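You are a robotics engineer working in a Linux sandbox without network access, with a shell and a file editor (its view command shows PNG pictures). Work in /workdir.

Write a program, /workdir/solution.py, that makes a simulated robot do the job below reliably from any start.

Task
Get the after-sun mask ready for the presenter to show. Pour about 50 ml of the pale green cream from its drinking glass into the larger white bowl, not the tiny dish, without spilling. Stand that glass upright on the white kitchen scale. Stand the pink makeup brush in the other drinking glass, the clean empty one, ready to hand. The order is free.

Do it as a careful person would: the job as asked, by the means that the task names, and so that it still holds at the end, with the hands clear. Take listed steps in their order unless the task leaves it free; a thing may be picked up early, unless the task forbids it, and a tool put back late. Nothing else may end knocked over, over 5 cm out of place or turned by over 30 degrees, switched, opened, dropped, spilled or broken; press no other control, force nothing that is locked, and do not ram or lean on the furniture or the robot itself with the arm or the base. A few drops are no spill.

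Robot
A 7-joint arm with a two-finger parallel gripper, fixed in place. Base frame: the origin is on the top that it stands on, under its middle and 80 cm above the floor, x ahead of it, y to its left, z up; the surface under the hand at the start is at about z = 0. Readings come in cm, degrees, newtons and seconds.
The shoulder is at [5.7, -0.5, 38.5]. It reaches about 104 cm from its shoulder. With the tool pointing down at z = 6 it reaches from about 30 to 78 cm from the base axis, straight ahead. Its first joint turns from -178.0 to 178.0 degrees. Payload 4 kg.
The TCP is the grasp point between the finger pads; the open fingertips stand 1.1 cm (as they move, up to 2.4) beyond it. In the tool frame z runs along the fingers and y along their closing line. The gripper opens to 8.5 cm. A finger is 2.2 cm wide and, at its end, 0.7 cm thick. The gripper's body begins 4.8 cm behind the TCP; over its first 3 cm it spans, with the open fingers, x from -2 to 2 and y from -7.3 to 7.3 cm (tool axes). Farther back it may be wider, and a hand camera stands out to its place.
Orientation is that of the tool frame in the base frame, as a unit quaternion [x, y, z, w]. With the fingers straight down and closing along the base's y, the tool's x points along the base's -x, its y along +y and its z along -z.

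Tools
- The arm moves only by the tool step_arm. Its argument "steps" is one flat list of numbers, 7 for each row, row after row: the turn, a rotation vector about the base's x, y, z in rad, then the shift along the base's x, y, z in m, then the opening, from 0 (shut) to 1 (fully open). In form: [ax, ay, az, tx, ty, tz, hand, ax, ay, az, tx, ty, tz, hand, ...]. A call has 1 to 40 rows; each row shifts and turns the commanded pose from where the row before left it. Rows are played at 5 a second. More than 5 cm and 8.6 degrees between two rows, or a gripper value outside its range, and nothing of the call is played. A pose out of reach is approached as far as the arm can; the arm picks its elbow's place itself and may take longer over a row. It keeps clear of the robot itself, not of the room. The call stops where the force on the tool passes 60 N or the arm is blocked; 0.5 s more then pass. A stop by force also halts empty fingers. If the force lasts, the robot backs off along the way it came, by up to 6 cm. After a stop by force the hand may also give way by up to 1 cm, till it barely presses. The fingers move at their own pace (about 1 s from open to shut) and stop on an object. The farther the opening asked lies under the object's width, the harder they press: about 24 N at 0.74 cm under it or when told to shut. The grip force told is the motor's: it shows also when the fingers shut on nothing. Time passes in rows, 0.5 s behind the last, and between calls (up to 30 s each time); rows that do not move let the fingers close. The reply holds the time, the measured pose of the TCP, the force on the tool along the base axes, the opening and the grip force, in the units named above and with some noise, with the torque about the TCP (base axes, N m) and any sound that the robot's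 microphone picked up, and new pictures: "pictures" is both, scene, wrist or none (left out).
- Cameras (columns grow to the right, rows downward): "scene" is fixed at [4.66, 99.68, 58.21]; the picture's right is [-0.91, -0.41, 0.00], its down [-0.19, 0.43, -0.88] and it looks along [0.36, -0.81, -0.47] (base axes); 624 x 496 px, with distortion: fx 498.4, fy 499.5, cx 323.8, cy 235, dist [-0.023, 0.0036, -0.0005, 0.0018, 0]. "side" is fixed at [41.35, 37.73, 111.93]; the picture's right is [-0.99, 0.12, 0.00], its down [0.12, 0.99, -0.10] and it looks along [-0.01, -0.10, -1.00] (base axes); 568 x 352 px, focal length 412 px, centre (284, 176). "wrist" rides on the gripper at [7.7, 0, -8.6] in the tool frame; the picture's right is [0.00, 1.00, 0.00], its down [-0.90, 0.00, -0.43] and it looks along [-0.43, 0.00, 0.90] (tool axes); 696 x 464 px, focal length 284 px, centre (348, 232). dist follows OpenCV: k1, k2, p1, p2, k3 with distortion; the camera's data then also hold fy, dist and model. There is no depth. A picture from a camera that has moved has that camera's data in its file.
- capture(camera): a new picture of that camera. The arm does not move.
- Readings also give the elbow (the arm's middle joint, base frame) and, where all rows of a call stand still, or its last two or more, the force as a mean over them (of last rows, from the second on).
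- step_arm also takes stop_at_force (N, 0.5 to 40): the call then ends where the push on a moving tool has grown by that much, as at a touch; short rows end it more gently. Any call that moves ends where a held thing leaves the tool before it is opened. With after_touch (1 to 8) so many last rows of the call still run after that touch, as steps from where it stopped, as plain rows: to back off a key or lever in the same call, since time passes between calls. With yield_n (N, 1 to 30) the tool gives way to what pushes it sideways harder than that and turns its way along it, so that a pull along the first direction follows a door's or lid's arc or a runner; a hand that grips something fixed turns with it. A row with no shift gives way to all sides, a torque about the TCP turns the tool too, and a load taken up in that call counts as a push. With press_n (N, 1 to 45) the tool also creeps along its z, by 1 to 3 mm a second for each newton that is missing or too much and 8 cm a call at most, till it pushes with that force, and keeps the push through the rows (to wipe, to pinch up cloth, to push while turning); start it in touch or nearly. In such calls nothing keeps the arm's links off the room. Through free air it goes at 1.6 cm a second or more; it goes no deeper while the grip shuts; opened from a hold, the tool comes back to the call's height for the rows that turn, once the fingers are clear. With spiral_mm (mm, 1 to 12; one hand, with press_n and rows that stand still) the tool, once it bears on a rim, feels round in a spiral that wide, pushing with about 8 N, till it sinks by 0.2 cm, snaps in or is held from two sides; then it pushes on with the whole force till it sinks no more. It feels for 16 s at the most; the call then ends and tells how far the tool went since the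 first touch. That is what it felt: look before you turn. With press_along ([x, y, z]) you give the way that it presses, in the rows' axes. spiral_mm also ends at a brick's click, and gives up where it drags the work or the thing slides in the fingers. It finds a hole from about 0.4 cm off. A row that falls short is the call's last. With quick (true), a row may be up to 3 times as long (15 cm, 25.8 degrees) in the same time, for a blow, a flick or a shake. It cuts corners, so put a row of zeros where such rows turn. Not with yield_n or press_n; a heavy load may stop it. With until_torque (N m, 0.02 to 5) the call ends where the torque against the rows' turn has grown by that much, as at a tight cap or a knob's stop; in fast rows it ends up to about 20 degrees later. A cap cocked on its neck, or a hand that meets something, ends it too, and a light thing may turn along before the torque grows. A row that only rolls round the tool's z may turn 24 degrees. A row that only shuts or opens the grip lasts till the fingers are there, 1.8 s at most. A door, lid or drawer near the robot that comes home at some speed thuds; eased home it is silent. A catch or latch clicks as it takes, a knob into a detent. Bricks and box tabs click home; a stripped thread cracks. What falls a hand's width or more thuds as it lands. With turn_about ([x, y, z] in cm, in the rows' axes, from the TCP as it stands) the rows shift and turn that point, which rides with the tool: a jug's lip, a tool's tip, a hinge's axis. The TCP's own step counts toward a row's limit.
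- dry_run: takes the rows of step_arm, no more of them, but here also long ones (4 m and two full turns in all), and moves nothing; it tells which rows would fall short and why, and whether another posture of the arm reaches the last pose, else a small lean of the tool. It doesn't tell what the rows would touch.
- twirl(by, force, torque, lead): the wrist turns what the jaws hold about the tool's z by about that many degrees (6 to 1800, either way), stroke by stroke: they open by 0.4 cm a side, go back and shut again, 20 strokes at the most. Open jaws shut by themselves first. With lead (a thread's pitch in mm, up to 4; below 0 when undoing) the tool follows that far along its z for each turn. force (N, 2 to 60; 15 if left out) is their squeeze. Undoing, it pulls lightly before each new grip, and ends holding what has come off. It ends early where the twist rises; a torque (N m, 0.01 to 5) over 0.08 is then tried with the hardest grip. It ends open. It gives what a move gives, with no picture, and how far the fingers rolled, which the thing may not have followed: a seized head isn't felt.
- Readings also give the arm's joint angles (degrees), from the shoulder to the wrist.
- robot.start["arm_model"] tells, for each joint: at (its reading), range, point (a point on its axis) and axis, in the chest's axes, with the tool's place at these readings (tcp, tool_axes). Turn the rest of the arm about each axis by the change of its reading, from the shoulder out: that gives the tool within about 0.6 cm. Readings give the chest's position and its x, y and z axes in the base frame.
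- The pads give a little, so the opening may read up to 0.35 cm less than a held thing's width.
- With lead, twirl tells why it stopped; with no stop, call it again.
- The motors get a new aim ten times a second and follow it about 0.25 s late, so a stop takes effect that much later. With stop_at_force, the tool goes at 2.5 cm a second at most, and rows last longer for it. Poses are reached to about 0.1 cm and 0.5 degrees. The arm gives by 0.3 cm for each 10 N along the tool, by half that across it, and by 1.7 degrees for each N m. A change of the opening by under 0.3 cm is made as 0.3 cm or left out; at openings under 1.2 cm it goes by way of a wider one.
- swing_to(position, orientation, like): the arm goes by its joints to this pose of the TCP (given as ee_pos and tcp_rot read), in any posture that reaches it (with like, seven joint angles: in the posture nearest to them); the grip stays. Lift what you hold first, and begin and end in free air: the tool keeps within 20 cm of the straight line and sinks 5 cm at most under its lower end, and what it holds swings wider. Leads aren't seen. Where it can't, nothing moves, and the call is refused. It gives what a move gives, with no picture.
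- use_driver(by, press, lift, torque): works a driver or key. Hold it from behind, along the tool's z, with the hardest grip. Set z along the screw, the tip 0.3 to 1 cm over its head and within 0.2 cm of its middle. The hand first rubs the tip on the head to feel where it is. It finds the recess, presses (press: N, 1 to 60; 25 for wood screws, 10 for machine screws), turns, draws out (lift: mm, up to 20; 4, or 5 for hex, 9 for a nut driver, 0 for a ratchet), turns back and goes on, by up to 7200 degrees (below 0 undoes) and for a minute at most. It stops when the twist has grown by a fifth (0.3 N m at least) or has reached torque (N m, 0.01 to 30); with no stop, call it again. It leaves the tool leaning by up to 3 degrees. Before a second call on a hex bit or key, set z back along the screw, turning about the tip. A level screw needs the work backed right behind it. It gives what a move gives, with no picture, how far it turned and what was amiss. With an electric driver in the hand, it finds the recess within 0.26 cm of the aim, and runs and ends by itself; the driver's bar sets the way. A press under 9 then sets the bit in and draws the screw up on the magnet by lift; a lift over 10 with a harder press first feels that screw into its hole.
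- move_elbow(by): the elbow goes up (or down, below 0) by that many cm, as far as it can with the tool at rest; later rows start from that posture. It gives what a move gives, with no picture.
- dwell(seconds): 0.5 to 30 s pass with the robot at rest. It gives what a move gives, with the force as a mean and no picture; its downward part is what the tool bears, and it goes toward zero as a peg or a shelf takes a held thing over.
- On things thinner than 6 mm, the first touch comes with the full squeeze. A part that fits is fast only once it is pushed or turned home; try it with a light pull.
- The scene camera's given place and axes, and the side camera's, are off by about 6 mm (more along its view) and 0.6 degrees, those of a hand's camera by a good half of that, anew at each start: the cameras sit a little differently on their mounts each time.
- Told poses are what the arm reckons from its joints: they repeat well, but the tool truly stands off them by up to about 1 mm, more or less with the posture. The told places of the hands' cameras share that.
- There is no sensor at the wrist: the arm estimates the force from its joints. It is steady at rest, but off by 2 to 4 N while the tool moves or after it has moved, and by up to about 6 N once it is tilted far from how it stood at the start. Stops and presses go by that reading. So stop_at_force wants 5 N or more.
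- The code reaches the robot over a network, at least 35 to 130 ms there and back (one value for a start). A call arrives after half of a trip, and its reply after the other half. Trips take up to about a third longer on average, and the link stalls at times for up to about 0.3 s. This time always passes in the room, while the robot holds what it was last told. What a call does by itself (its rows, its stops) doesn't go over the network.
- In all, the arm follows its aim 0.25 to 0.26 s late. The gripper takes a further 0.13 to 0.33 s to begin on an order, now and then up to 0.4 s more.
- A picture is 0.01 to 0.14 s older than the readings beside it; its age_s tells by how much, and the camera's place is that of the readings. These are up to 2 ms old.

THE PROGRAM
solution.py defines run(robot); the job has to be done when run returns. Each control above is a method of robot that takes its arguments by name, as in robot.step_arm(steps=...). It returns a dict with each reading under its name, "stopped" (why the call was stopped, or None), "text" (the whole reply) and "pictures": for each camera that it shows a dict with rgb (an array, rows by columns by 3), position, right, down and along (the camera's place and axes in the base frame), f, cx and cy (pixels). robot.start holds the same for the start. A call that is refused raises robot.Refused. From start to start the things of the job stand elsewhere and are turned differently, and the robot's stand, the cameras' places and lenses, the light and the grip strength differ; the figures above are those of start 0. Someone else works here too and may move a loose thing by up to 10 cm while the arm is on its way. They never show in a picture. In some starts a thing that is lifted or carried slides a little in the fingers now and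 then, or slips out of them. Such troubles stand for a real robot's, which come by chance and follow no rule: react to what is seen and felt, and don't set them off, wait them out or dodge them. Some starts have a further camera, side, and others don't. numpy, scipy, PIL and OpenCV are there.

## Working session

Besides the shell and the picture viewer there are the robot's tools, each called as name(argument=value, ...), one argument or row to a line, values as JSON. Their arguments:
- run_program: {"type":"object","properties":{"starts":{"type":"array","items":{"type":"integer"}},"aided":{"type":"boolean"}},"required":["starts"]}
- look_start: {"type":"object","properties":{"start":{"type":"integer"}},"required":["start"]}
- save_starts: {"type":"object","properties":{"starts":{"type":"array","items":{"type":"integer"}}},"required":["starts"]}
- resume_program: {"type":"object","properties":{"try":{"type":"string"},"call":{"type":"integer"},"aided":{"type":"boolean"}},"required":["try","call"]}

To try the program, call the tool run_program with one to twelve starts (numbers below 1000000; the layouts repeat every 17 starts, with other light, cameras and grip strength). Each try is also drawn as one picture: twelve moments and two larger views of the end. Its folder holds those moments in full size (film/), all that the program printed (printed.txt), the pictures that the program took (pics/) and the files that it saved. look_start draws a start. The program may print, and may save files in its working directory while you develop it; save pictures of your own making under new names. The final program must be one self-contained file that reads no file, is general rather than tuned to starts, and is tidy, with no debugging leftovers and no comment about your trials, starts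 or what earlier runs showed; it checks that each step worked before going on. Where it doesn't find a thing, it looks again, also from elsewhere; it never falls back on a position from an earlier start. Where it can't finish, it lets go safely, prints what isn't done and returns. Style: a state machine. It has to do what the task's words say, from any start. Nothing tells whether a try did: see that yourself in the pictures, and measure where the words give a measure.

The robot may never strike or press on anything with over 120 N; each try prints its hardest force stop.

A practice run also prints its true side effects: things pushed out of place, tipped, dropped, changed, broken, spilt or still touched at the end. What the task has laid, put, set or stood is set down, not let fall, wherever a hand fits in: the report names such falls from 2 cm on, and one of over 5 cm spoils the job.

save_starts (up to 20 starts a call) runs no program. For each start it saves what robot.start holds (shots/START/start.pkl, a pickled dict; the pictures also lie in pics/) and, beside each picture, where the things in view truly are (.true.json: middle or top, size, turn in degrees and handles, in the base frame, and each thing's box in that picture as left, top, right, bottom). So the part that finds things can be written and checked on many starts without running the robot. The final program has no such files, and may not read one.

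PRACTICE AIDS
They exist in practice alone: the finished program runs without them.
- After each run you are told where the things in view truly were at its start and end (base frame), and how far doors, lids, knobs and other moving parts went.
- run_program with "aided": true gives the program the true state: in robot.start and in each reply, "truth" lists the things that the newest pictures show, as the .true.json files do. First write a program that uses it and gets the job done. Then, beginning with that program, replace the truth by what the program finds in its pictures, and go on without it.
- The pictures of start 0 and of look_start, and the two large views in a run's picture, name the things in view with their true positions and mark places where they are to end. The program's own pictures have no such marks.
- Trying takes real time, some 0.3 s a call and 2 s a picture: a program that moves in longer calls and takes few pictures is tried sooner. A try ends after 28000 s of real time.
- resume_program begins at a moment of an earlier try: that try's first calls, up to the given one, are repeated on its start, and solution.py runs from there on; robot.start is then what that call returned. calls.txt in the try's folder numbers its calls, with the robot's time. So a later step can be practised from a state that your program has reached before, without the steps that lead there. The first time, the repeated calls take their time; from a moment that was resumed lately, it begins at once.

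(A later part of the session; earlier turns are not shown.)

```bash
cd /workdir; cat dev/p2_vision.py
```

```text
# ---------------------------------------------------------------- seeing

RIM_RADIUS, RIM_HEIGHT, RIM_ROUNDING = 3.87, 9.07, 0.1  # of the dark line that a glass's rim shows
SCALE_HALF_SIZE = np.array([11.0, 8.5])  # the scale's x runs from its middle to its display
PAN_PLACE, DISPLAY_PLACE, BUTTON_PLACE = np.array([[-1.8, 0.0], [8.2, 0.0], [8.6, 5.5]])
HANDLE_LENGTH, HANDLE_RADIUS = 9.5, 0.7
TABLE_TINT = np.array([0.02, 0.33])      # its magenta and warm in a picture without a colour cast
CREAM, WHITE, PALE_PINK = -0.1, -0.03, 0.12     # bounds on magenta
MOUNT_DOUBT = np.array([0.3, 0.3, 0.6, 0.3, 0.3, 0.3])
FINE_CIRCLE = np.array([heading(angle) for angle in range(0, 360, 3)])
CIRCLE = FINE_CIRCLE[::3]

# The upper outline of the hand and a held glass in the wrist picture, as slopes: across and down.
HAND_OUTLINE = [0.0, 0.3, 0.52, 0.55, 0.9, 1.3], [-0.3, -0.2, 0.0, 0.22, 0.29, 0.66]
PALM_SLOPE = 0.66   # below this, the palm hides a held brush

# The display's digits 0 to 9, ten columns each: '#' is ink and '+' is half ink.
DIGIT_SHAPES = """
...++#+.......+++......++++.....++#++.........++....++++++.....++##+....+++++++....++++......+##+...
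..######+...+####....+######+..+######.......###+..+######+...+#####+..+#######+.+######+...######+.
.+##+.###..+#####....###++###.+##+.+##+.....+###+..+##.......+##+.+#+....+++###+.###..+##..###++###.
.##+...##.....###....++...+##..+....##+.....####+..+#+.......+#+............+##..##+..+##..##+...##+
.##....##+....###.........+##.......##+....+#+##+..###.......##+............##+..##+..+##..##....##+
.##....##+....###.........##+.....+##+....+#+.##+..#######...##++##+.......+##....##++##+..##+...##+
.##....##+....###........###.....+###+....#+..##+..+##++###..###+####......##+....######...+##++####
.##....##+....###......+###.......++##...##...##+.......+##+.##+..+##+....###....+##+.+##...#######+
.##....##+....+##.....+##+..........+##.+##+.+###........###.##....###....##+....##+...##+......+##+
.##+...##.....###....+##+......+....+##.+########+.......###.##+...###...+##....+##....##+.......##+
.+##..+##.....###....###+.....+##...###......+###..+#+..+##+.+##..+##+...###....+##+..+##+..++..+##.
..######+...+#####+.+#######+..#######+.......##+..+#######...#######....##+.....###++###...######+.
...####+...++#####++.+######+...+###++........+#....+####+.....+###+.....##+......+####+....+####+..
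"""
DIGIT_WIDTH = 1.08


class View:
    """A picture and its camera. The mount corrects the camera's told place and axes, the cast its colours."""

    def __init__(self, picture, mount=np.zeros(6), cast=np.zeros(3)):
        self.picture, self.mount = picture, mount
        self.told_axes = np.array([picture[name] for name in ("right", "down", "along")], float)
        smooth = cv2.GaussianBlur(np.asarray(picture["rgb"], np.float32), (0, 0), 0.7)
        unclipped = np.clip((255.0 - smooth.min(axis=2, keepdims=True)) / 25.0, 0.0, 1.0)
        red, green, blue = channels = np.moveaxis(np.log(smooth + 8.0) - cast * unclipped, 2, 0)
        self.light = channels.mean(axis=0)
        self.white = 2 * channels.min(axis=0) - channels.max(axis=0)
        self.magenta = red + blue - 2 * green
        self.warm = red - blue
        self.blue = blue - green

    @property
    def position(self):
        return self.picture["position"] + self.mount[:3] @ self.told_axes

    @property
    def axes(self):
        return Rotation.from_rotvec(self.mount[3:], degrees=True).as_matrix() @ self.told_axes

    @property
    def middle(self):
        return np.array([self.picture["cx"], self.picture["cy"]])

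    def mask_hand(self):
        """Blank the colours that the hand and a held glass cover."""
        across, down = np.moveaxis((np.indices(self.light.shape[::-1]).T - self.middle) / self.picture["f"], 2, 0)
        for layer in (self.white, self.magenta, self.warm):
            layer[down > np.interp(abs(across), *HAND_OUTLINE)] = np.nan

    def pixels(self, points):
        local = (points - self.position) @ self.axes.T
        slopes = local[..., :2] / np.maximum(local[..., 2:], 1e-3)
        if "dist" in self.picture:
            slopes *= 1.0 + self.picture["dist"][0] * np.minimum((slopes ** 2).sum(axis=-1, keepdims=True), 1.0)
        return self.middle + self.picture["f"] * slopes

    def rays(self, pixels):
        axes = self.axes
        return (pixels - self.middle) / self.picture["f"] @ axes[:2] + axes[2]

    def on_plane(self, pixels, origin, normal=UP):
        rays, position = self.rays(pixels), self.position
        return position + rays * ((origin - position) @ normal / (rays @ normal))[..., None]

    def sample(self, layer, points):
        """A layer's values where the points show; NaN outside the picture."""
        pixels = self.pixels(points)
        return ndimage.map_coordinates(layer, [pixels[..., 1], pixels[..., 0]], order=1, cval=np.nan)


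def colour_cast(picture):
    """By how much each channel of a camera is off, going by the colour of the table."""
    view = View(picture)
    tints = np.stack([view.magenta, view.warm], axis=-1) - TABLE_TINT
    table = (abs(tints) < 0.2).all(axis=-1) & (view.light > 4.8) & (np.max(picture["rgb"], axis=2) < 250)
    magenta, warm = np.median(tints[table], axis=0) if table.any() else (0.0, 0.0)
    return np.array([magenta / 6 + warm / 2, -magenta / 3, magenta / 6 - warm / 2], np.float32)


def grid(middle, reach, step):
    """Level points round a middle, as rows by columns by 3."""
    offsets = np.arange(-reach, reach + step / 2, step)
    x, y = np.meshgrid(offsets, offsets, indexing="ij")
    return middle + np.stack([x, y, np.zeros_like(x)], axis=-1)


def disc(middle, radius):
    points = grid(middle, radius, radius / 6).reshape(-1, 3)
    return points[np.linalg.norm(points - middle, axis=1) <= radius]


def apart(a, b):
    return float(np.linalg.norm(np.asarray(a)[:2] - np.asarray(b)[:2]))


def share(values, test):
    """The share of the values in view that pass a test."""
    values = values[np.isfinite(values)]
    return float(test(values).mean()) if len(values) else 0.0


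def clearest(matches, least):
    """The thing of the best of some matches (clearness, thing); None unless it is at least that clear."""
    clearness, thing = max(matches, key=lambda match: match[0])
    return thing if clearness >= least else None


def cream_share(view, points):
    return share(view.sample(view.magenta, points), lambda magenta: magenta < CREAM)


def pool_radius(view, bowl):
    """How far the cream has spread from the middle of the bowl."""
    middle = at_height(bowl, BOWL_POOL_HEIGHT)
    return max((radius for radius in np.arange(1.0, 5.0, 0.1)
                if cream_share(view, middle + radius * FINE_CIRCLE) > 0.55), default=0.0)


def rim_contrast(view, middles, outward):
    """By how much a supposed rim is darker than what lies on both sides of it."""
    inner, *band, outer = (view.sample(view.light, middles + outward * (RIM_RADIUS + out))
                           for out in (-0.42, -0.09, 0.0, 0.09, 0.42))
    return np.nan_to_num(np.minimum(inner, outer) - np.min(band, axis=0))


def rim_score(view, middles, outward=CIRCLE):
    """How much of a dark rim shows round each of the middles, from 0 to 1."""
    return np.clip(rim_contrast(view, middles[..., None, :], outward) / 0.15, 0.0, 1.0).mean(axis=-1)


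def rim_pixels(view, middle, outward, reach):
    """The pixels of the dark line that runs within reach of a supposed rim."""
    offsets = np.arange(-reach, reach, 0.02)
    profiles = view.sample(view.light, middle + outward[:, None] * (RIM_RADIUS + np.arange(
        -reach - 0.6, reach + 0.6, 0.02))[:, None])
    profiles = ndimage.gaussian_filter1d(profiles, 4.0, axis=1, truncate=2.0)
    left, centre, right = (profiles[:, first:first + len(offsets)] for first in (12, 30, 48))
    depth = np.nan_to_num(np.where(np.minimum(left, right) > centre, (left + right) / 2 - centre, 0.0))
    points = middle + outward * (RIM_RADIUS + offsets[depth.argmax(axis=1)])[:, None]
    return view.pixels(points[depth.max(axis=1) > 0.05])


def rim_misfit(view, pixels, middle, normal=UP):
    return np.linalg.norm(view.on_plane(pixels, middle, normal) - middle, axis=-1) - RIM_RADIUS


def solve(residuals, guess):
    return optimize.least_squares(residuals, guess, loss="soft_l1").x


def find_rims(view, near, base, reach):
    """The middles of the rims of upright glasses within reach of a place, the clearest first."""
    places = grid(at_height(near, base + RIM_HEIGHT), reach, 0.25)
    scores = rim_score(view, places, CIRCLE[::5])
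    likely = scores > 0.35
    scores[likely] = rim_score(view, places[likely])
    peaks = (scores == ndimage.maximum_filter(scores, 17)) & (scores > 0.52)
    return list(places[peaks][np.argsort(-scores[peaks])])


def rim_shows_past_hand(view, middle, azimuth):
    """Whether a rim shows where it should, in the gaps between the fingers and the held brush."""
    middles = middle + np.arange(-0.6, 0.6, 0.05)[:, None, None] * heading(azimuth)
    outward = np.array([side * heading(azimuth + angle) for angle in range(-40, 41, 2) for side in (-1, 1)])
    beside = np.array([middles + outward * (RIM_RADIUS + out) for out in (-0.42, 0.42)])
    free = ((view.sample(view.light, beside) > 4.5) & (view.sample(view.magenta, beside) < 0.16)).all(axis=0)
    hits = (free & (rim_contrast(view, middles, outward) > 0.15)).sum(axis=1)
    return bool((hits / np.maximum(free.sum(axis=1), 6)).max() > 0.7)


class Rim:
    """The rim of a standing glass, with the sightings (view, pixels) that show it at this place."""

    def __init__(self, middle):
        self.middle, self.sightings = np.array(middle, float), []

    @property
    def base(self):
        return self.middle[2] - RIM_HEIGHT

    def has_cream(self):
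        inside = disc(at_height(self.middle, self.base + 3.0), 2.0)
        return max(cream_share(view, inside) for view, _ in self.sightings) > 0.3


class Eye:
    """The cameras. The wrist camera's mount is corrected so that the sightings of each standing glass agree."""

    def __init__(self, robot):
        self.robot = robot
        self.mount = np.zeros(6)
        self.casts = {camera: colour_cast(picture) for camera, picture in robot.start["pictures"].items()}
        self.rims = []

    def look(self):
        return View(self.robot.capture(camera="wrist")["pictures"]["wrist"], self.mount, self.casts["wrist"])

    def look_from_afar(self):
        return View(self.robot.capture(camera="scene")["pictures"]["scene"], cast=self.casts["scene"])

    def note(self, view, middle, known, tolerance):
        """Book a sighting to the one of the known rims that stands there, or to a new one, and return it."""
        rim = next((rim for rim in known if np.linalg.norm(rim.middle - middle) < tolerance), Rim(middle))
        if rim not in self.rims:
            self.rims.append(rim)
        rim.sightings.append((view, rim_pixels(view, middle, CIRCLE, 0.35)))
        return rim

    def adjust(self):
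        def residuals(values):
            self.mount[:] = values[:6]
            for rim, place in zip(self.rims, values[6:].reshape(-1, 2)):
                rim.middle[:2] = place
            return np.concatenate([self.mount / MOUNT_DOUBT] + [
                rim_misfit(view, pixels, rim.middle) / 0.12 for rim in self.rims for view, pixels in rim.sightings])
        residuals(solve(residuals, np.concatenate([self.mount] + [rim.middle[:2] for rim in self.rims])))


def rim_edge_pixels(view, middle, outward, reach):
    """The pixels of a close rim's outer edge: the sharpest step with an even background beyond it."""
    radii = RIM_RADIUS + RIM_ROUNDING + np.arange(-reach, reach, 0.01)
    inside, *beyond = (view.sample(view.light, middle + outward[:, None] * (radii + out)[:, None])
                       for out in (-0.04, 0.04, 0.1, 0.16))
    steps = np.nan_to_num(abs(beyond[0] - inside) / (0.05 + np.ptp(beyond, axis=0)))
    points = middle + outward * radii[steps.argmax(axis=1), None]
    return view.pixels(points[steps.max(axis=1) > 1.5])


def rim_edge_misfit(view, pixels, middle, normal):
    outward, rays = view.on_plane(pixels, middle, normal) - middle, view.rays(pixels)
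    radii = np.linalg.norm(outward, axis=1)
    slant = np.hypot(1.0, (rays * outward).sum(axis=1) / radii / (rays @ normal))
    return (radii - RIM_RADIUS) / slant - RIM_ROUNDING


def fit_held_rim(view, pose, guess):
    """The middle and axis, in the tool frame, of the rim of the glass in the fingers; None if none shows."""
    position, rotation = pose

    def placed(shift, pivot, roll=0.0):
        turned = rotation @ Rotation.from_rotvec([roll, pivot, 0.0], degrees=True).as_matrix() @ guess.frame
        return position + (guess.rim + shift) @ rotation.T, turned

    def residuals(values, pixels, doubt):
        middle, turned = placed(values[:3], *values[3:])
        return np.append(rim_edge_misfit(view, pixels, middle, turned[:, 2]) / doubt, values[4])

    shifts = grid(np.zeros(3), 3.0, 0.15).reshape(-1, 3)[:, [0, 2, 1]]
    starts, fits = [], []
    for pivot in range(-28, 21, 4):
        middles, turned = placed(shifts, pivot)
        scores = rim_score(view, middles, CIRCLE @ turned.T)
        starts.append((scores.max(), *shifts[scores.argmax()], pivot, 0.0))
    for _, *values in sorted(starts)[-6:]:
        for reach in (0.4, 0.25, 0.12):
            middle, turned = placed(values[:3], *values[3:])
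            sighting = rim_edge_pixels(view, middle, FINE_CIRCLE @ turned.T, reach), reach / 8
            values = optimize.least_squares(residuals, values, loss="cauchy", args=sighting,
                                            bounds=([-9, -9, -9, -29, -9], [9, 9, 9, 22, 9])).x
        fits.append(((abs(residuals(values, *sighting)) < 2).sum() / len(FINE_CIRCLE), *values))
    clearness, *shift, pivot, _ = max(fits)
    if clearness < 0.45:
        return None
    return guess.rim + shift, turn(np.array([0.0, 1.0, 0.0]), pivot) @ guess.axis


def whiter_inside(view, inner, outer, least=1.0):
    """How clearly the inner points are whiter than their outer partners, from 0 to 1.

    The pairs in view count for the whole as long as they make up the least share.
    """
    whiter = view.sample(view.white, inner) - view.sample(view.white, outer)
    paler = view.sample(view.warm, outer) - view.sample(view.warm, inner)
    steps = np.clip(np.maximum(whiter, paler) / 0.2, -1.0, 1.0)
    return np.nansum(steps, axis=-1) / np.maximum(np.isfinite(steps).sum(axis=-1), least * steps.shape[-1])


def find_bowl(view, near, reach, least=1.0):
    """The clearness and the middle of the best match for the white bowl within reach of a place."""
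    middle = at_height(near, BOWL_HEIGHT)
    for span, step, margin, ring in ((reach, 0.6, 0.55, CIRCLE), (0.8, 0.1, 0.25, FINE_CIRCLE)):
        places = grid(middle, span, step).reshape(-1, 1, 3)
        scores = whiter_inside(view, *(places + ring * (BOWL_RADIUS + out) for out in (-margin, margin)), least)
        middle = places[scores.argmax(), 0]
    wall = view.sample(view.warm, middle + CIRCLE * (BOWL_RADIUS - 1.0))
    return scores.max() * share(wall, lambda warm: abs(warm) < 0.22), middle


class Scale:
    """Where the kitchen scale stands."""

    def __init__(self, middle, azimuth):
        self.middle, self.azimuth = middle, azimuth

    def points(self, local):
        return self.middle + np.asarray(local) @ [heading(self.azimuth), heading(self.azimuth + 90)]

    @property
    def pan(self):
        return self.points(PAN_PLACE)

    def covers(self, point):
        local = [(point - self.middle) @ heading(self.azimuth + angle) for angle in (0, 90)]
        return bool((np.abs(local) < SCALE_HALF_SIZE).all())


def scale_score(view, middles, azimuth, margin):
    """How well a white slab with a dark button shows round each of the middles."""
    spread = np.linspace(-0.75, 0.75, 7)
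    edge = np.array([point for side in (-1, 1) for along in spread for point in ((side, along), (along, side))])
    outward = np.trunc(edge)
    scale = Scale(middles[:, None], azimuth)
    outline = whiter_inside(view, *(scale.points(edge * SCALE_HALF_SIZE + outward * out) for out in (-margin, margin)))
    ring = CIRCLE[::5, :2]
    button = whiter_inside(view, scale.points(BUTTON_PLACE + 1.5 * ring), scale.points(BUTTON_PLACE + 0.6 * ring))
    face = view.sample(view.warm, scale.points(edge * SCALE_HALF_SIZE * 0.7))
    return (0.7 * outline + 0.3 * button) * (1.0 - (abs(face) > 0.22).mean(axis=-1))


def find_scale(view, near, reach):
    """The clearness and the place of the best match for the scale within reach of a place."""
    places = grid(at_height(near, SCALE_HEIGHT), reach, 1.0).reshape(-1, 3)
    places = places[abs(view.sample(view.warm, places)) < 0.3] if reach > 20 else places
    score, scale = 0.0, Scale(at_height(near, SCALE_HEIGHT), 0.0)
    for turns, margin in ((range(0, 360, 10), 1.0), ([*range(-8, 9, 2), *range(172, 189, 2)], 0.7)):
        if len(places):
            azimuths = [scale.azimuth + angle for angle in turns]
            scores = np.array([scale_score(view, places, azimuth, margin) for azimuth in azimuths])
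            way, place = np.unravel_index(scores.argmax(), scores.shape)
            score, scale = scores.max(), Scale(places[place], azimuths[way])
            places = grid(scale.middle, 1.2, 0.2).reshape(-1, 3)
    return score, scale


def read_grams(view, scale):
    """The three-digit number on the scale's display; None if it can't be read with certainty."""
    ink = np.array([[".+#".index(mark) for mark in row] for row in DIGIT_SHAPES.split()], np.float32)
    ink = cv2.GaussianBlur(np.kron(np.pad(ink, ((1, 1), (0, 0))), np.ones((3, 3), np.float32)), (0, 0), 1.8)
    shapes, pitch = np.hsplit(ink, 10), ink.shape[1] // 10
    local = grid(np.zeros(3), 3.8, DIGIT_WIDTH / pitch)[55:-55, :, :2]
    readings = []
    for skew in range(-6, 7, 2):
        face = view.sample(view.light, Scale(scale.points(DISPLAY_PLACE), scale.azimuth + skew).points(local))
        face = -np.exp(np.nan_to_num(face, nan=5.0)).astype(np.float32)
        matches = np.array([ndimage.maximum_filter(cv2.matchTemplate(face, shape, cv2.TM_CCOEFF_NORMED), (3, 7))
                            for shape in shapes])
        cells = np.array([matches[:, :, k * pitch:matches.shape[2] - (2 - k) * pitch] for k in range(3)])
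        worst = cells.max(axis=1).min(axis=0)
        row, column = np.unravel_index(worst.argmax(), worst.shape)
        readings.append(cells[:, :, row, column])
    best = max(readings, key=lambda matches: matches.max(axis=1).sum())
    ranked = np.sort(best, axis=1)
    if ranked[:, -1].min() < 0.82 or (ranked[:, -1] - ranked[:, -2]).min() < 0.05:
        return None
    return int(best.argmax(axis=1) @ [100, 10, 1])


def is_pink(view, points, least):
    """Which of the points have the colour of the brush's handle, with at least that much magenta left in it."""
    magenta, warm, light = (view.sample(layer, points) for layer in (view.magenta, view.warm, view.light))
    return (magenta > least) & (magenta < 0.9) & (warm > -0.15) & (warm < 0.47) & (light > 4.4)


def brush_score(view, collars, azimuth, margin):
    """How well a lying brush shows with its collar, where the handle meets the ferrule, at each of these places.

    Glare may whiten the handle, but it stays bluer than the table beside it and than the golden ferrule.
    """
    def points(alongs, asides):
        offsets = [[along * heading(azimuth) + aside * heading(azimuth + 90) for aside in asides] for along in alongs]
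        return collars[:, None, None] + offsets

    alongs, width = np.arange(-margin, -7.0, -1.2), np.array([-1.0, 0.0, 1.0]) * (HANDLE_RADIUS - margin)
    handle = points(alongs, width)
    blue, light = (view.sample(layer, handle).mean(axis=2, keepdims=True) for layer in (view.blue, view.light))
    beside = view.sample(view.blue, points(alongs, np.array([-1.0, 1.0]) * (HANDLE_RADIUS + margin)))
    ferrule = view.sample(view.blue, points([margin, 1.5], [-0.55, 0.0, 0.55])).mean(axis=2, keepdims=True)
    bristles = view.sample(view.light, points([4.5, 5.5, 6.5], [-0.8, 0.0, 0.8]))
    parts = (np.tanh((blue - beside) / 0.1), np.tanh((blue[:, :1] - ferrule) / 0.2),
             np.tanh((light[:, :3] - bristles) / 0.4), is_pink(view, handle, WHITE))
    return np.prod([np.maximum(np.nan_to_num(part).mean(axis=(1, 2)), 0.0) for part in parts], axis=0)


def find_brush(view, near, reach):
    """The clearness, the end of the handle and the azimuth toward the bristles of the best match for a lying brush."""
    places = grid(at_height(near, BRUSH_AXIS_HEIGHT), reach, 0.3)
    ridges = ndimage.white_tophat(np.nan_to_num(view.sample(view.blue, places)), 9) > 0.08
    collars = places[ndimage.binary_dilation(ridges & is_pink(view, places, WHITE))]
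    score, collar, azimuth = 0.0, near, 0.0
    for turns, margin in ((range(0, 360, 8), 0.45), (range(-8, 9), 0.2)):
        if len(collars):
            scores = np.array([brush_score(view, collars, azimuth + angle, margin) for angle in turns])
            way, place = np.unravel_index(scores.argmax(), scores.shape)
            score, collar, azimuth = scores.max(), collars[place], azimuth + turns[way]
            collars = grid(collar, 0.7, 0.07).reshape(-1, 3)
    return score, (collar - HANDLE_LENGTH * heading(azimuth), azimuth)


def fit_held_brush(view, pose, guess):
    """The handle's end and the axis, in the tool frame, of the brush in the fingers; None if it isn't there."""
    position, rotation = pose
    along, across = np.meshgrid(np.arange(-7.0, 13.0, 0.06), np.arange(-0.8, 0.81, 0.06), indexing="ij")
    local = guess.tip + along[..., None] * guess.axis + across[..., None] * guess.frame[:, 1]
    plane = position + local @ rotation.T
    pink = ndimage.binary_opening(is_pink(view, plane, PALE_PINK))
    stretches, _ = ndimage.label(pink.any(axis=1))
    handle = pink & (stretches == np.bincount(stretches, pink.sum(axis=1)).argmax())[:, None]
    broad = handle & (handle.sum(axis=1, keepdims=True) > 12)
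    if broad.any(axis=1).sum() < 25:
        return None
    tip = local[handle & (along < along[handle].min() + 0.3)].mean(axis=0)
    collar = local[broad & (along > along[broad].max() - 0.4)].mean(axis=0)
    is_cut_off = (view.pixels(position + rotation @ tip) - view.middle)[1] > PALM_SLOPE * view.picture["f"]
    if is_cut_off and (tip - guess.tip) @ guess.axis > 0.0:
        tip = guess.tip
    camera = (view.position - position) @ rotation
    rays = [unit(end - camera) for end in (tip, collar)]
    expected = guess.tip, guess.tip + (HANDLE_LENGTH - 0.3) * guess.axis

    def ends(distances):
        return [camera + ray * distance for ray, distance in zip(rays, distances)]

    def residuals(distances):
        tip, collar = ends(distances)
        return np.concatenate([[(np.linalg.norm(collar - tip) - HANDLE_LENGTH + 0.3) / 0.3],
                               (tip - expected[0]) / 3.0, (collar - expected[1]) / 0.6])
    tip, collar = ends(solve(residuals, [np.linalg.norm(end - camera) for end in expected]))
    return tip, unit(collar - tip)


def find_tall_things(scene, views, near, reach):
    """Posts (x, y, radius, top) where a vivid colour shows over the table both from the side and from above."""
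    from_side = ndimage.maximum_filter(scene.magenta * (scene.light > 3.6), 9)
    places = grid(at_height(near, 0.0), reach, 1.0)
    tops = np.zeros(places.shape[:2])
    for height in np.arange(6.0, 23.0, 1.0):
        points = places + height * UP
        magenta, light = (np.array([view.sample(getattr(view, name), points) for view in views])
                          for name in ("magenta", "light"))
        plain = (magenta < 0.4) & (light > 4.6)
        tops[(scene.sample(from_side, points) > 0.6) & (magenta > 0.6).any(axis=0) & ~plain.any(axis=0)] = height
    tall = (tops > 0) & (tops == ndimage.maximum_filter(tops, 3))
    return [(*place[:2], 2.5, top) for place, top in zip(places[tall], tops[tall])]
```

```bash
cd /workdir; cat dev/p3_plan.py
```

```text
# ---------------------------------------------------------------- planning

GLASS_LEAN = 65.0       # the fingers' lean from straight down while they hold the glass upright
GRIP_BELOW_RIM = 3.25
APPROACH = 8.0          # the last stretch to a grasp, along the fingers
CARRY_RIM_HEIGHT = GLASS_HEIGHT + 11.5
LIP_ANGLE = 70.0        # where the cream leaves the rim: this far round from the side away from the hand
LIP_HEIGHT = 10.5
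STEEPEST_TILT = 128.0
BRUSH_GRIP = 10.8       # from the handle's end to the middle of the ferrule
BRUSH_OPENING = 3.5
BRUSH_REST_LEAN = 28.0
CAMERA_PLACE, CAMERA_LEAN = np.array([7.7, 0.0, -8.6]), 25.5

# Spheres (x, y, z, radius) in the tool frame that cover the hand behind the fingers, and its camera.
HAND_SPHERES = np.array([
    [0, 5.2, -6.5, 2.1], [0, -5.2, -6.5, 2.1], [0, 4.5, -9, 2.1], [0, -4.5, -9, 2.1], [0, 0, -7, 2.1],
    [0, 0, -11, 4.1], [0, 0, -15, 4.2], [-4.2, 0, -11, 2.0], [-4.2, 0, -13, 2.0],
    [7.9, 0, -9.8, 2.3], [5.5, 0, -12, 1.8], [5.5, 3, -19, 2.4], [5.5, -3, -19, 2.4],
    [0, 0, -20, 4.3], [0, 0, -25, 4.5], [0, 0, -31, 5.8]], float)
PLATE_MIDDLE, PLATE_HALF_SIZE, PLATE_TOP = np.array([1.5, 3.8]), np.array([10.8, 17.5]), 10.0
ROBOT_POSTS = [(6.0, 0.0, 5.5, 44.0), (-5.0, 16.5, 4.5, 150.0)]


def finger_spheres(width):
    y, reach = width / 2, 1.1 + 1.3 * (1 - (width / FULL_OPENING) ** 2)
    return np.array([[x, side * (y + out), reach - back, radius] for side in (-1, 1) for x in (-0.6, 0.6)
                     for out, back, radius in ((0.4, 0.5, 0.5), (0.6, 2.2, 0.7), (1.1, 4.2, 1.1))])


def clearance(poses, spheres, posts):
    """The least gap between the tool's spheres and the robot's stand or upright posts (x, y, radius, top)."""
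    points = np.concatenate([position + spheres[:, :3] @ rotation.T for position, rotation in poses])
    posts = np.vstack([ROBOT_POSTS, *posts])
    aside = np.linalg.norm(points[:, None, :2] - posts[None, :, :2], axis=2) - posts[:, 2]
    off_plate = np.abs(points[:, :2] - PLATE_MIDDLE) - PLATE_HALF_SIZE
    aside = np.column_stack([aside, np.linalg.norm(np.maximum(off_plate, 0), axis=1)])
    above = points[:, 2:] - np.append(posts[:, 3], PLATE_TOP)
    gaps = np.hypot(np.maximum(aside, 0), np.maximum(above, 0)) + np.minimum(np.maximum(aside, above), 0)
    return float((gaps.min(axis=1) - np.tile(spheres[:, 3], len(poses))).min())


class Room:
    """What stands about: posts for the things of the job, and less certain ones for other tall things."""

    def __init__(self, posts, clutter):
        self.posts, self.clutter = posts, clutter

    def crowding(self, poses, spheres):
        """A cost that grows as the tool comes close to things; infinite where it is sure to touch one."""
        sure, unsure = (clearance(poses, spheres, posts) for posts in (self.posts, self.clutter))
        if sure < 0.3:
            return math.inf
        return max(0.0, 3.5 - sure) ** 2 / 6.0 + np.clip(2.5 - unsure, 0.0, 4.0) / 6.0


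def strain(poses, bend):
    """How near the poses bring the arm to the ends of its span and of its wrist joints: 0 is at ease."""
    worst = 0.0
    for pose in poses:
        joints, _, slack = posture(pose, bend)
        margins = (JOINT_LIMITS - np.abs(joints))[4:]
        worst = max(worst, (7.0 - slack) / 6.0, ((28.0 - margins) / 25.0).max())
    return worst


def choose(options):
    """The best plan of the options (crowding, strain, bother, plan)."""
    cost, plan = min((crowding + (effort ** 2 if effort < 1.3 else math.inf) + bother, plan)
                     for crowding, effort, bother, plan in options)
    if cost == math.inf:
        raise Trouble("there is no room for the hand")
    return plan


def camera_pose(place, azimuth, tilt=0.0):
    """The tool's pose with the wrist camera at a place, looking down and by tilt toward the azimuth."""
    rotation = tool_rotation(azimuth, CAMERA_LEAN + tilt)
    return place - rotation @ CAMERA_PLACE, rotation


def pose_to_see(place):
    """A pose within easy reach from which a place on the table shows in the middle of the picture."""
    tilt = np.clip(apart(place, SHOULDER) - 52.0, -25.0, 30.0)
    back = 38.0 * math.tan(math.radians(tilt)) * heading(bearing(place))
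    return camera_pose(at_height(place, 40.0) - back, bearing(place), tilt)


class HeldGlass:
    """The glass in the tool frame: the middle of its rim, and its axis from foot to rim."""

    WIDTHS = 6.9, 8.2

    def __init__(self, rim, axis):
        self.rim, self.axis = np.asarray(rim, float), unit(np.asarray(axis, float))
        ahead = unit(np.cross([0.0, -1.0, 0.0], self.axis))
        self.frame = np.column_stack([ahead, np.cross(self.axis, ahead), self.axis])

    @classmethod
    def as_planned(cls):
        axis = tool_rotation(0.0, GLASS_LEAN).T @ UP
        return cls(axis * GRIP_BELOW_RIM, axis)

    def is_firm(self):
        """Whether it sits well enough in the fingers to be poured from."""
        ahead, _, above = self.rim @ self.frame
        return above > 1.2 and abs(ahead) < 2.0 and angle_between(self.axis, self.as_planned().axis) < 20.0

    def spheres(self):
        ring = np.array([heading(angle) for angle in range(0, 360, 30)]) @ self.frame.T
        points = [self.rim - depth * self.axis + radius * ring for depth, radius in
                  ((0.0, GLASS_RADIUS), (GLASS_HEIGHT / 2, 3.7), (GLASS_HEIGHT, GLASS_FOOT_RADIUS))]
        return np.column_stack([np.concatenate(points), np.full(36, 0.1)])

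    def pose(self, rim, rotation):
        rotation = rotation @ self.frame.T
        return rim - rotation @ self.rim, rotation

    def upright(self, place, rim_height, azimuth):
        """The tool's pose with the glass upright over a place and the hand pointing along the azimuth."""
        return self.pose(at_height(place, rim_height), turn(UP, azimuth))

    def pouring(self, bowl, azimuth, side, tilt):
        """The tool's pose with the glass tipped to one side and its lip over the middle of the bowl."""
        way = heading(azimuth + side * LIP_ANGLE)
        tipping = turn(np.cross(UP, way), tilt)
        height = max(LIP_HEIGHT, LIP_HEIGHT + GLASS_HEIGHT * math.cos(math.radians(tilt)))
        lip = at_height(bowl, height) - 0.5 * way
        return self.pose(lip - tipping @ way * GLASS_RADIUS, tipping @ turn(UP, azimuth))


def plan_glass_grasp(place, base, room):
    """The azimuth from which to take, or leave, a glass that stands at a place on a base that high."""
    hint = 40 if base > 0 else 80
    glass, spheres, options = HeldGlass.as_planned(), np.vstack([HAND_SPHERES, finger_spheres(FULL_OPENING)]), []
    for swing in range(-130, 131, 10):
        azimuth = bearing(place) + swing
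        grasp = glass.upright(place, base + GLASS_HEIGHT, azimuth)
        poses = [grasp, backed(grasp, APPROACH / 2), backed(grasp, APPROACH),
                 shifted(backed(grasp, APPROACH), 14 * UP), shifted(grasp, 10 * UP)]
        options.append((room.crowding(poses, spheres), strain(poses, -1),
                        abs(swing - hint) / 300.0, azimuth))
    return choose(options)


def plan_pour(glass, bowl, room):
    """The hand's azimuth and the side to tip to."""
    spheres, options = np.vstack([HAND_SPHERES, glass.spheres()]), []
    for swing in range(-120, 121, 10):
        azimuth = bearing(bowl) + swing
        for side in (-1, 1):
            poses = [glass.pouring(bowl, azimuth, side, tilt) for tilt in np.linspace(0, STEEPEST_TILT, 9)]
            options.append((room.crowding(poses, spheres), strain(poses, -1),
                            abs(swing - 70) / 300.0, (azimuth, side)))
    return choose(options)


def carry_path(glass, start, start_azimuth, end, end_azimuth):
    """Poses that keep the glass upright on an arc round the arm's axis."""
    reach = [np.linalg.norm(np.asarray(point)[:2] - SHOULDER[:2]) for point in (start, end)]
    first = bearing(start)
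    sweep = wrapped(bearing(end) - first)
    swings = wrapped(start_azimuth - first), wrapped(end_azimuth - bearing(end))
    poses = []
    for share in np.linspace(0, 1, 7):
        direction = first + share * sweep
        place = SHOULDER + heading(direction) * np.interp(share, [0, 1], reach)
        poses.append(glass.upright(place, CARRY_RIM_HEIGHT, direction + np.interp(share, [0, 1], swings)))
    return poses


class HeldBrush:
    """The brush in the tool frame: the end of its handle, and its axis from there to the bristles."""

    WIDTHS = 0.7, 2.6

    def __init__(self, tip, axis):
        self.tip, self.axis = np.asarray(tip, float), unit(np.asarray(axis, float))
        ahead = unit(np.cross([0.0, -1.0, 0.0], self.axis))
        self.frame = np.column_stack([ahead, np.cross(self.axis, ahead), self.axis])

    def standing(self, tip, azimuth, lean):
        """The tool's pose with the handle's end at tip and the brush leaning along the azimuth."""
        rotation = turn(UP, azimuth) @ turn(np.array([0.0, 1.0, 0.0]), lean) @ self.frame.T
        return tip - rotation @ self.tip, rotation

    def insertion(self, tumbler, azimuth):
        """Poses over the tumbler, in its mouth and at rest on its floor."""
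        return [self.standing(at_height(tumbler, height) - back * heading(azimuth), azimuth, BRUSH_REST_LEAN)
                for height, back in ((GLASS_HEIGHT + 3.0, 0.0), (GLASS_HEIGHT - 1.5, 0.0),
                                     (GLASS_FLOOR + 0.3, 1.9))]


def brush_grasp(tip, azimuth, lean):
    """The tool's pose on the ferrule of a lying brush, with the camera on the bristles' side."""
    rotation = tool_rotation(azimuth, -lean)
    height = 0.35 + 2.4 * math.cos(math.radians(lean)) + 1.1 * abs(math.sin(math.radians(lean)))
    ferrule = at_height(tip, BRUSH_AXIS_HEIGHT) + BRUSH_GRIP * heading(azimuth)
    return ferrule + rotation[:, 2] * (height - BRUSH_AXIS_HEIGHT) / rotation[2, 2], rotation


def plan_brush_grasp(tip, azimuth, room):
    """The lean with which to take a lying brush."""
    options = []
    for lean in range(-20, 21, 5):
        grasp = brush_grasp(tip, azimuth, lean)
        poses = [grasp, shifted(grasp, 4 * UP), shifted(grasp, 12 * UP)]
        slack = min(posture(pose, 1)[2] for pose in poses)
        options.append((room.crowding(poses, HAND_SPHERES), max(0.0, (7.0 - slack) / 6.0),
                        ((lean - 10) / 35.0) ** 2, lean))
    return choose(options)


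def plan_brush_rest(brush, tumbler, room):
    """The azimuth along which to stand the brush in the tumbler."""
    options = []
    for swing in range(-90, 91, 10):
        azimuth = bearing(tumbler) + swing
        poses = brush.insertion(tumbler, azimuth)
        poses.append(backed(poses[-1], APPROACH))
        head = np.append(brush.tip + (BRUSH_LENGTH - 2.5) * brush.axis, 3.0)
        options.append((room.crowding(poses, np.vstack([HAND_SPHERES, head])), strain(poses, -1),
                        abs(swing - 20) / 300.0, azimuth))
    return choose(options)
```

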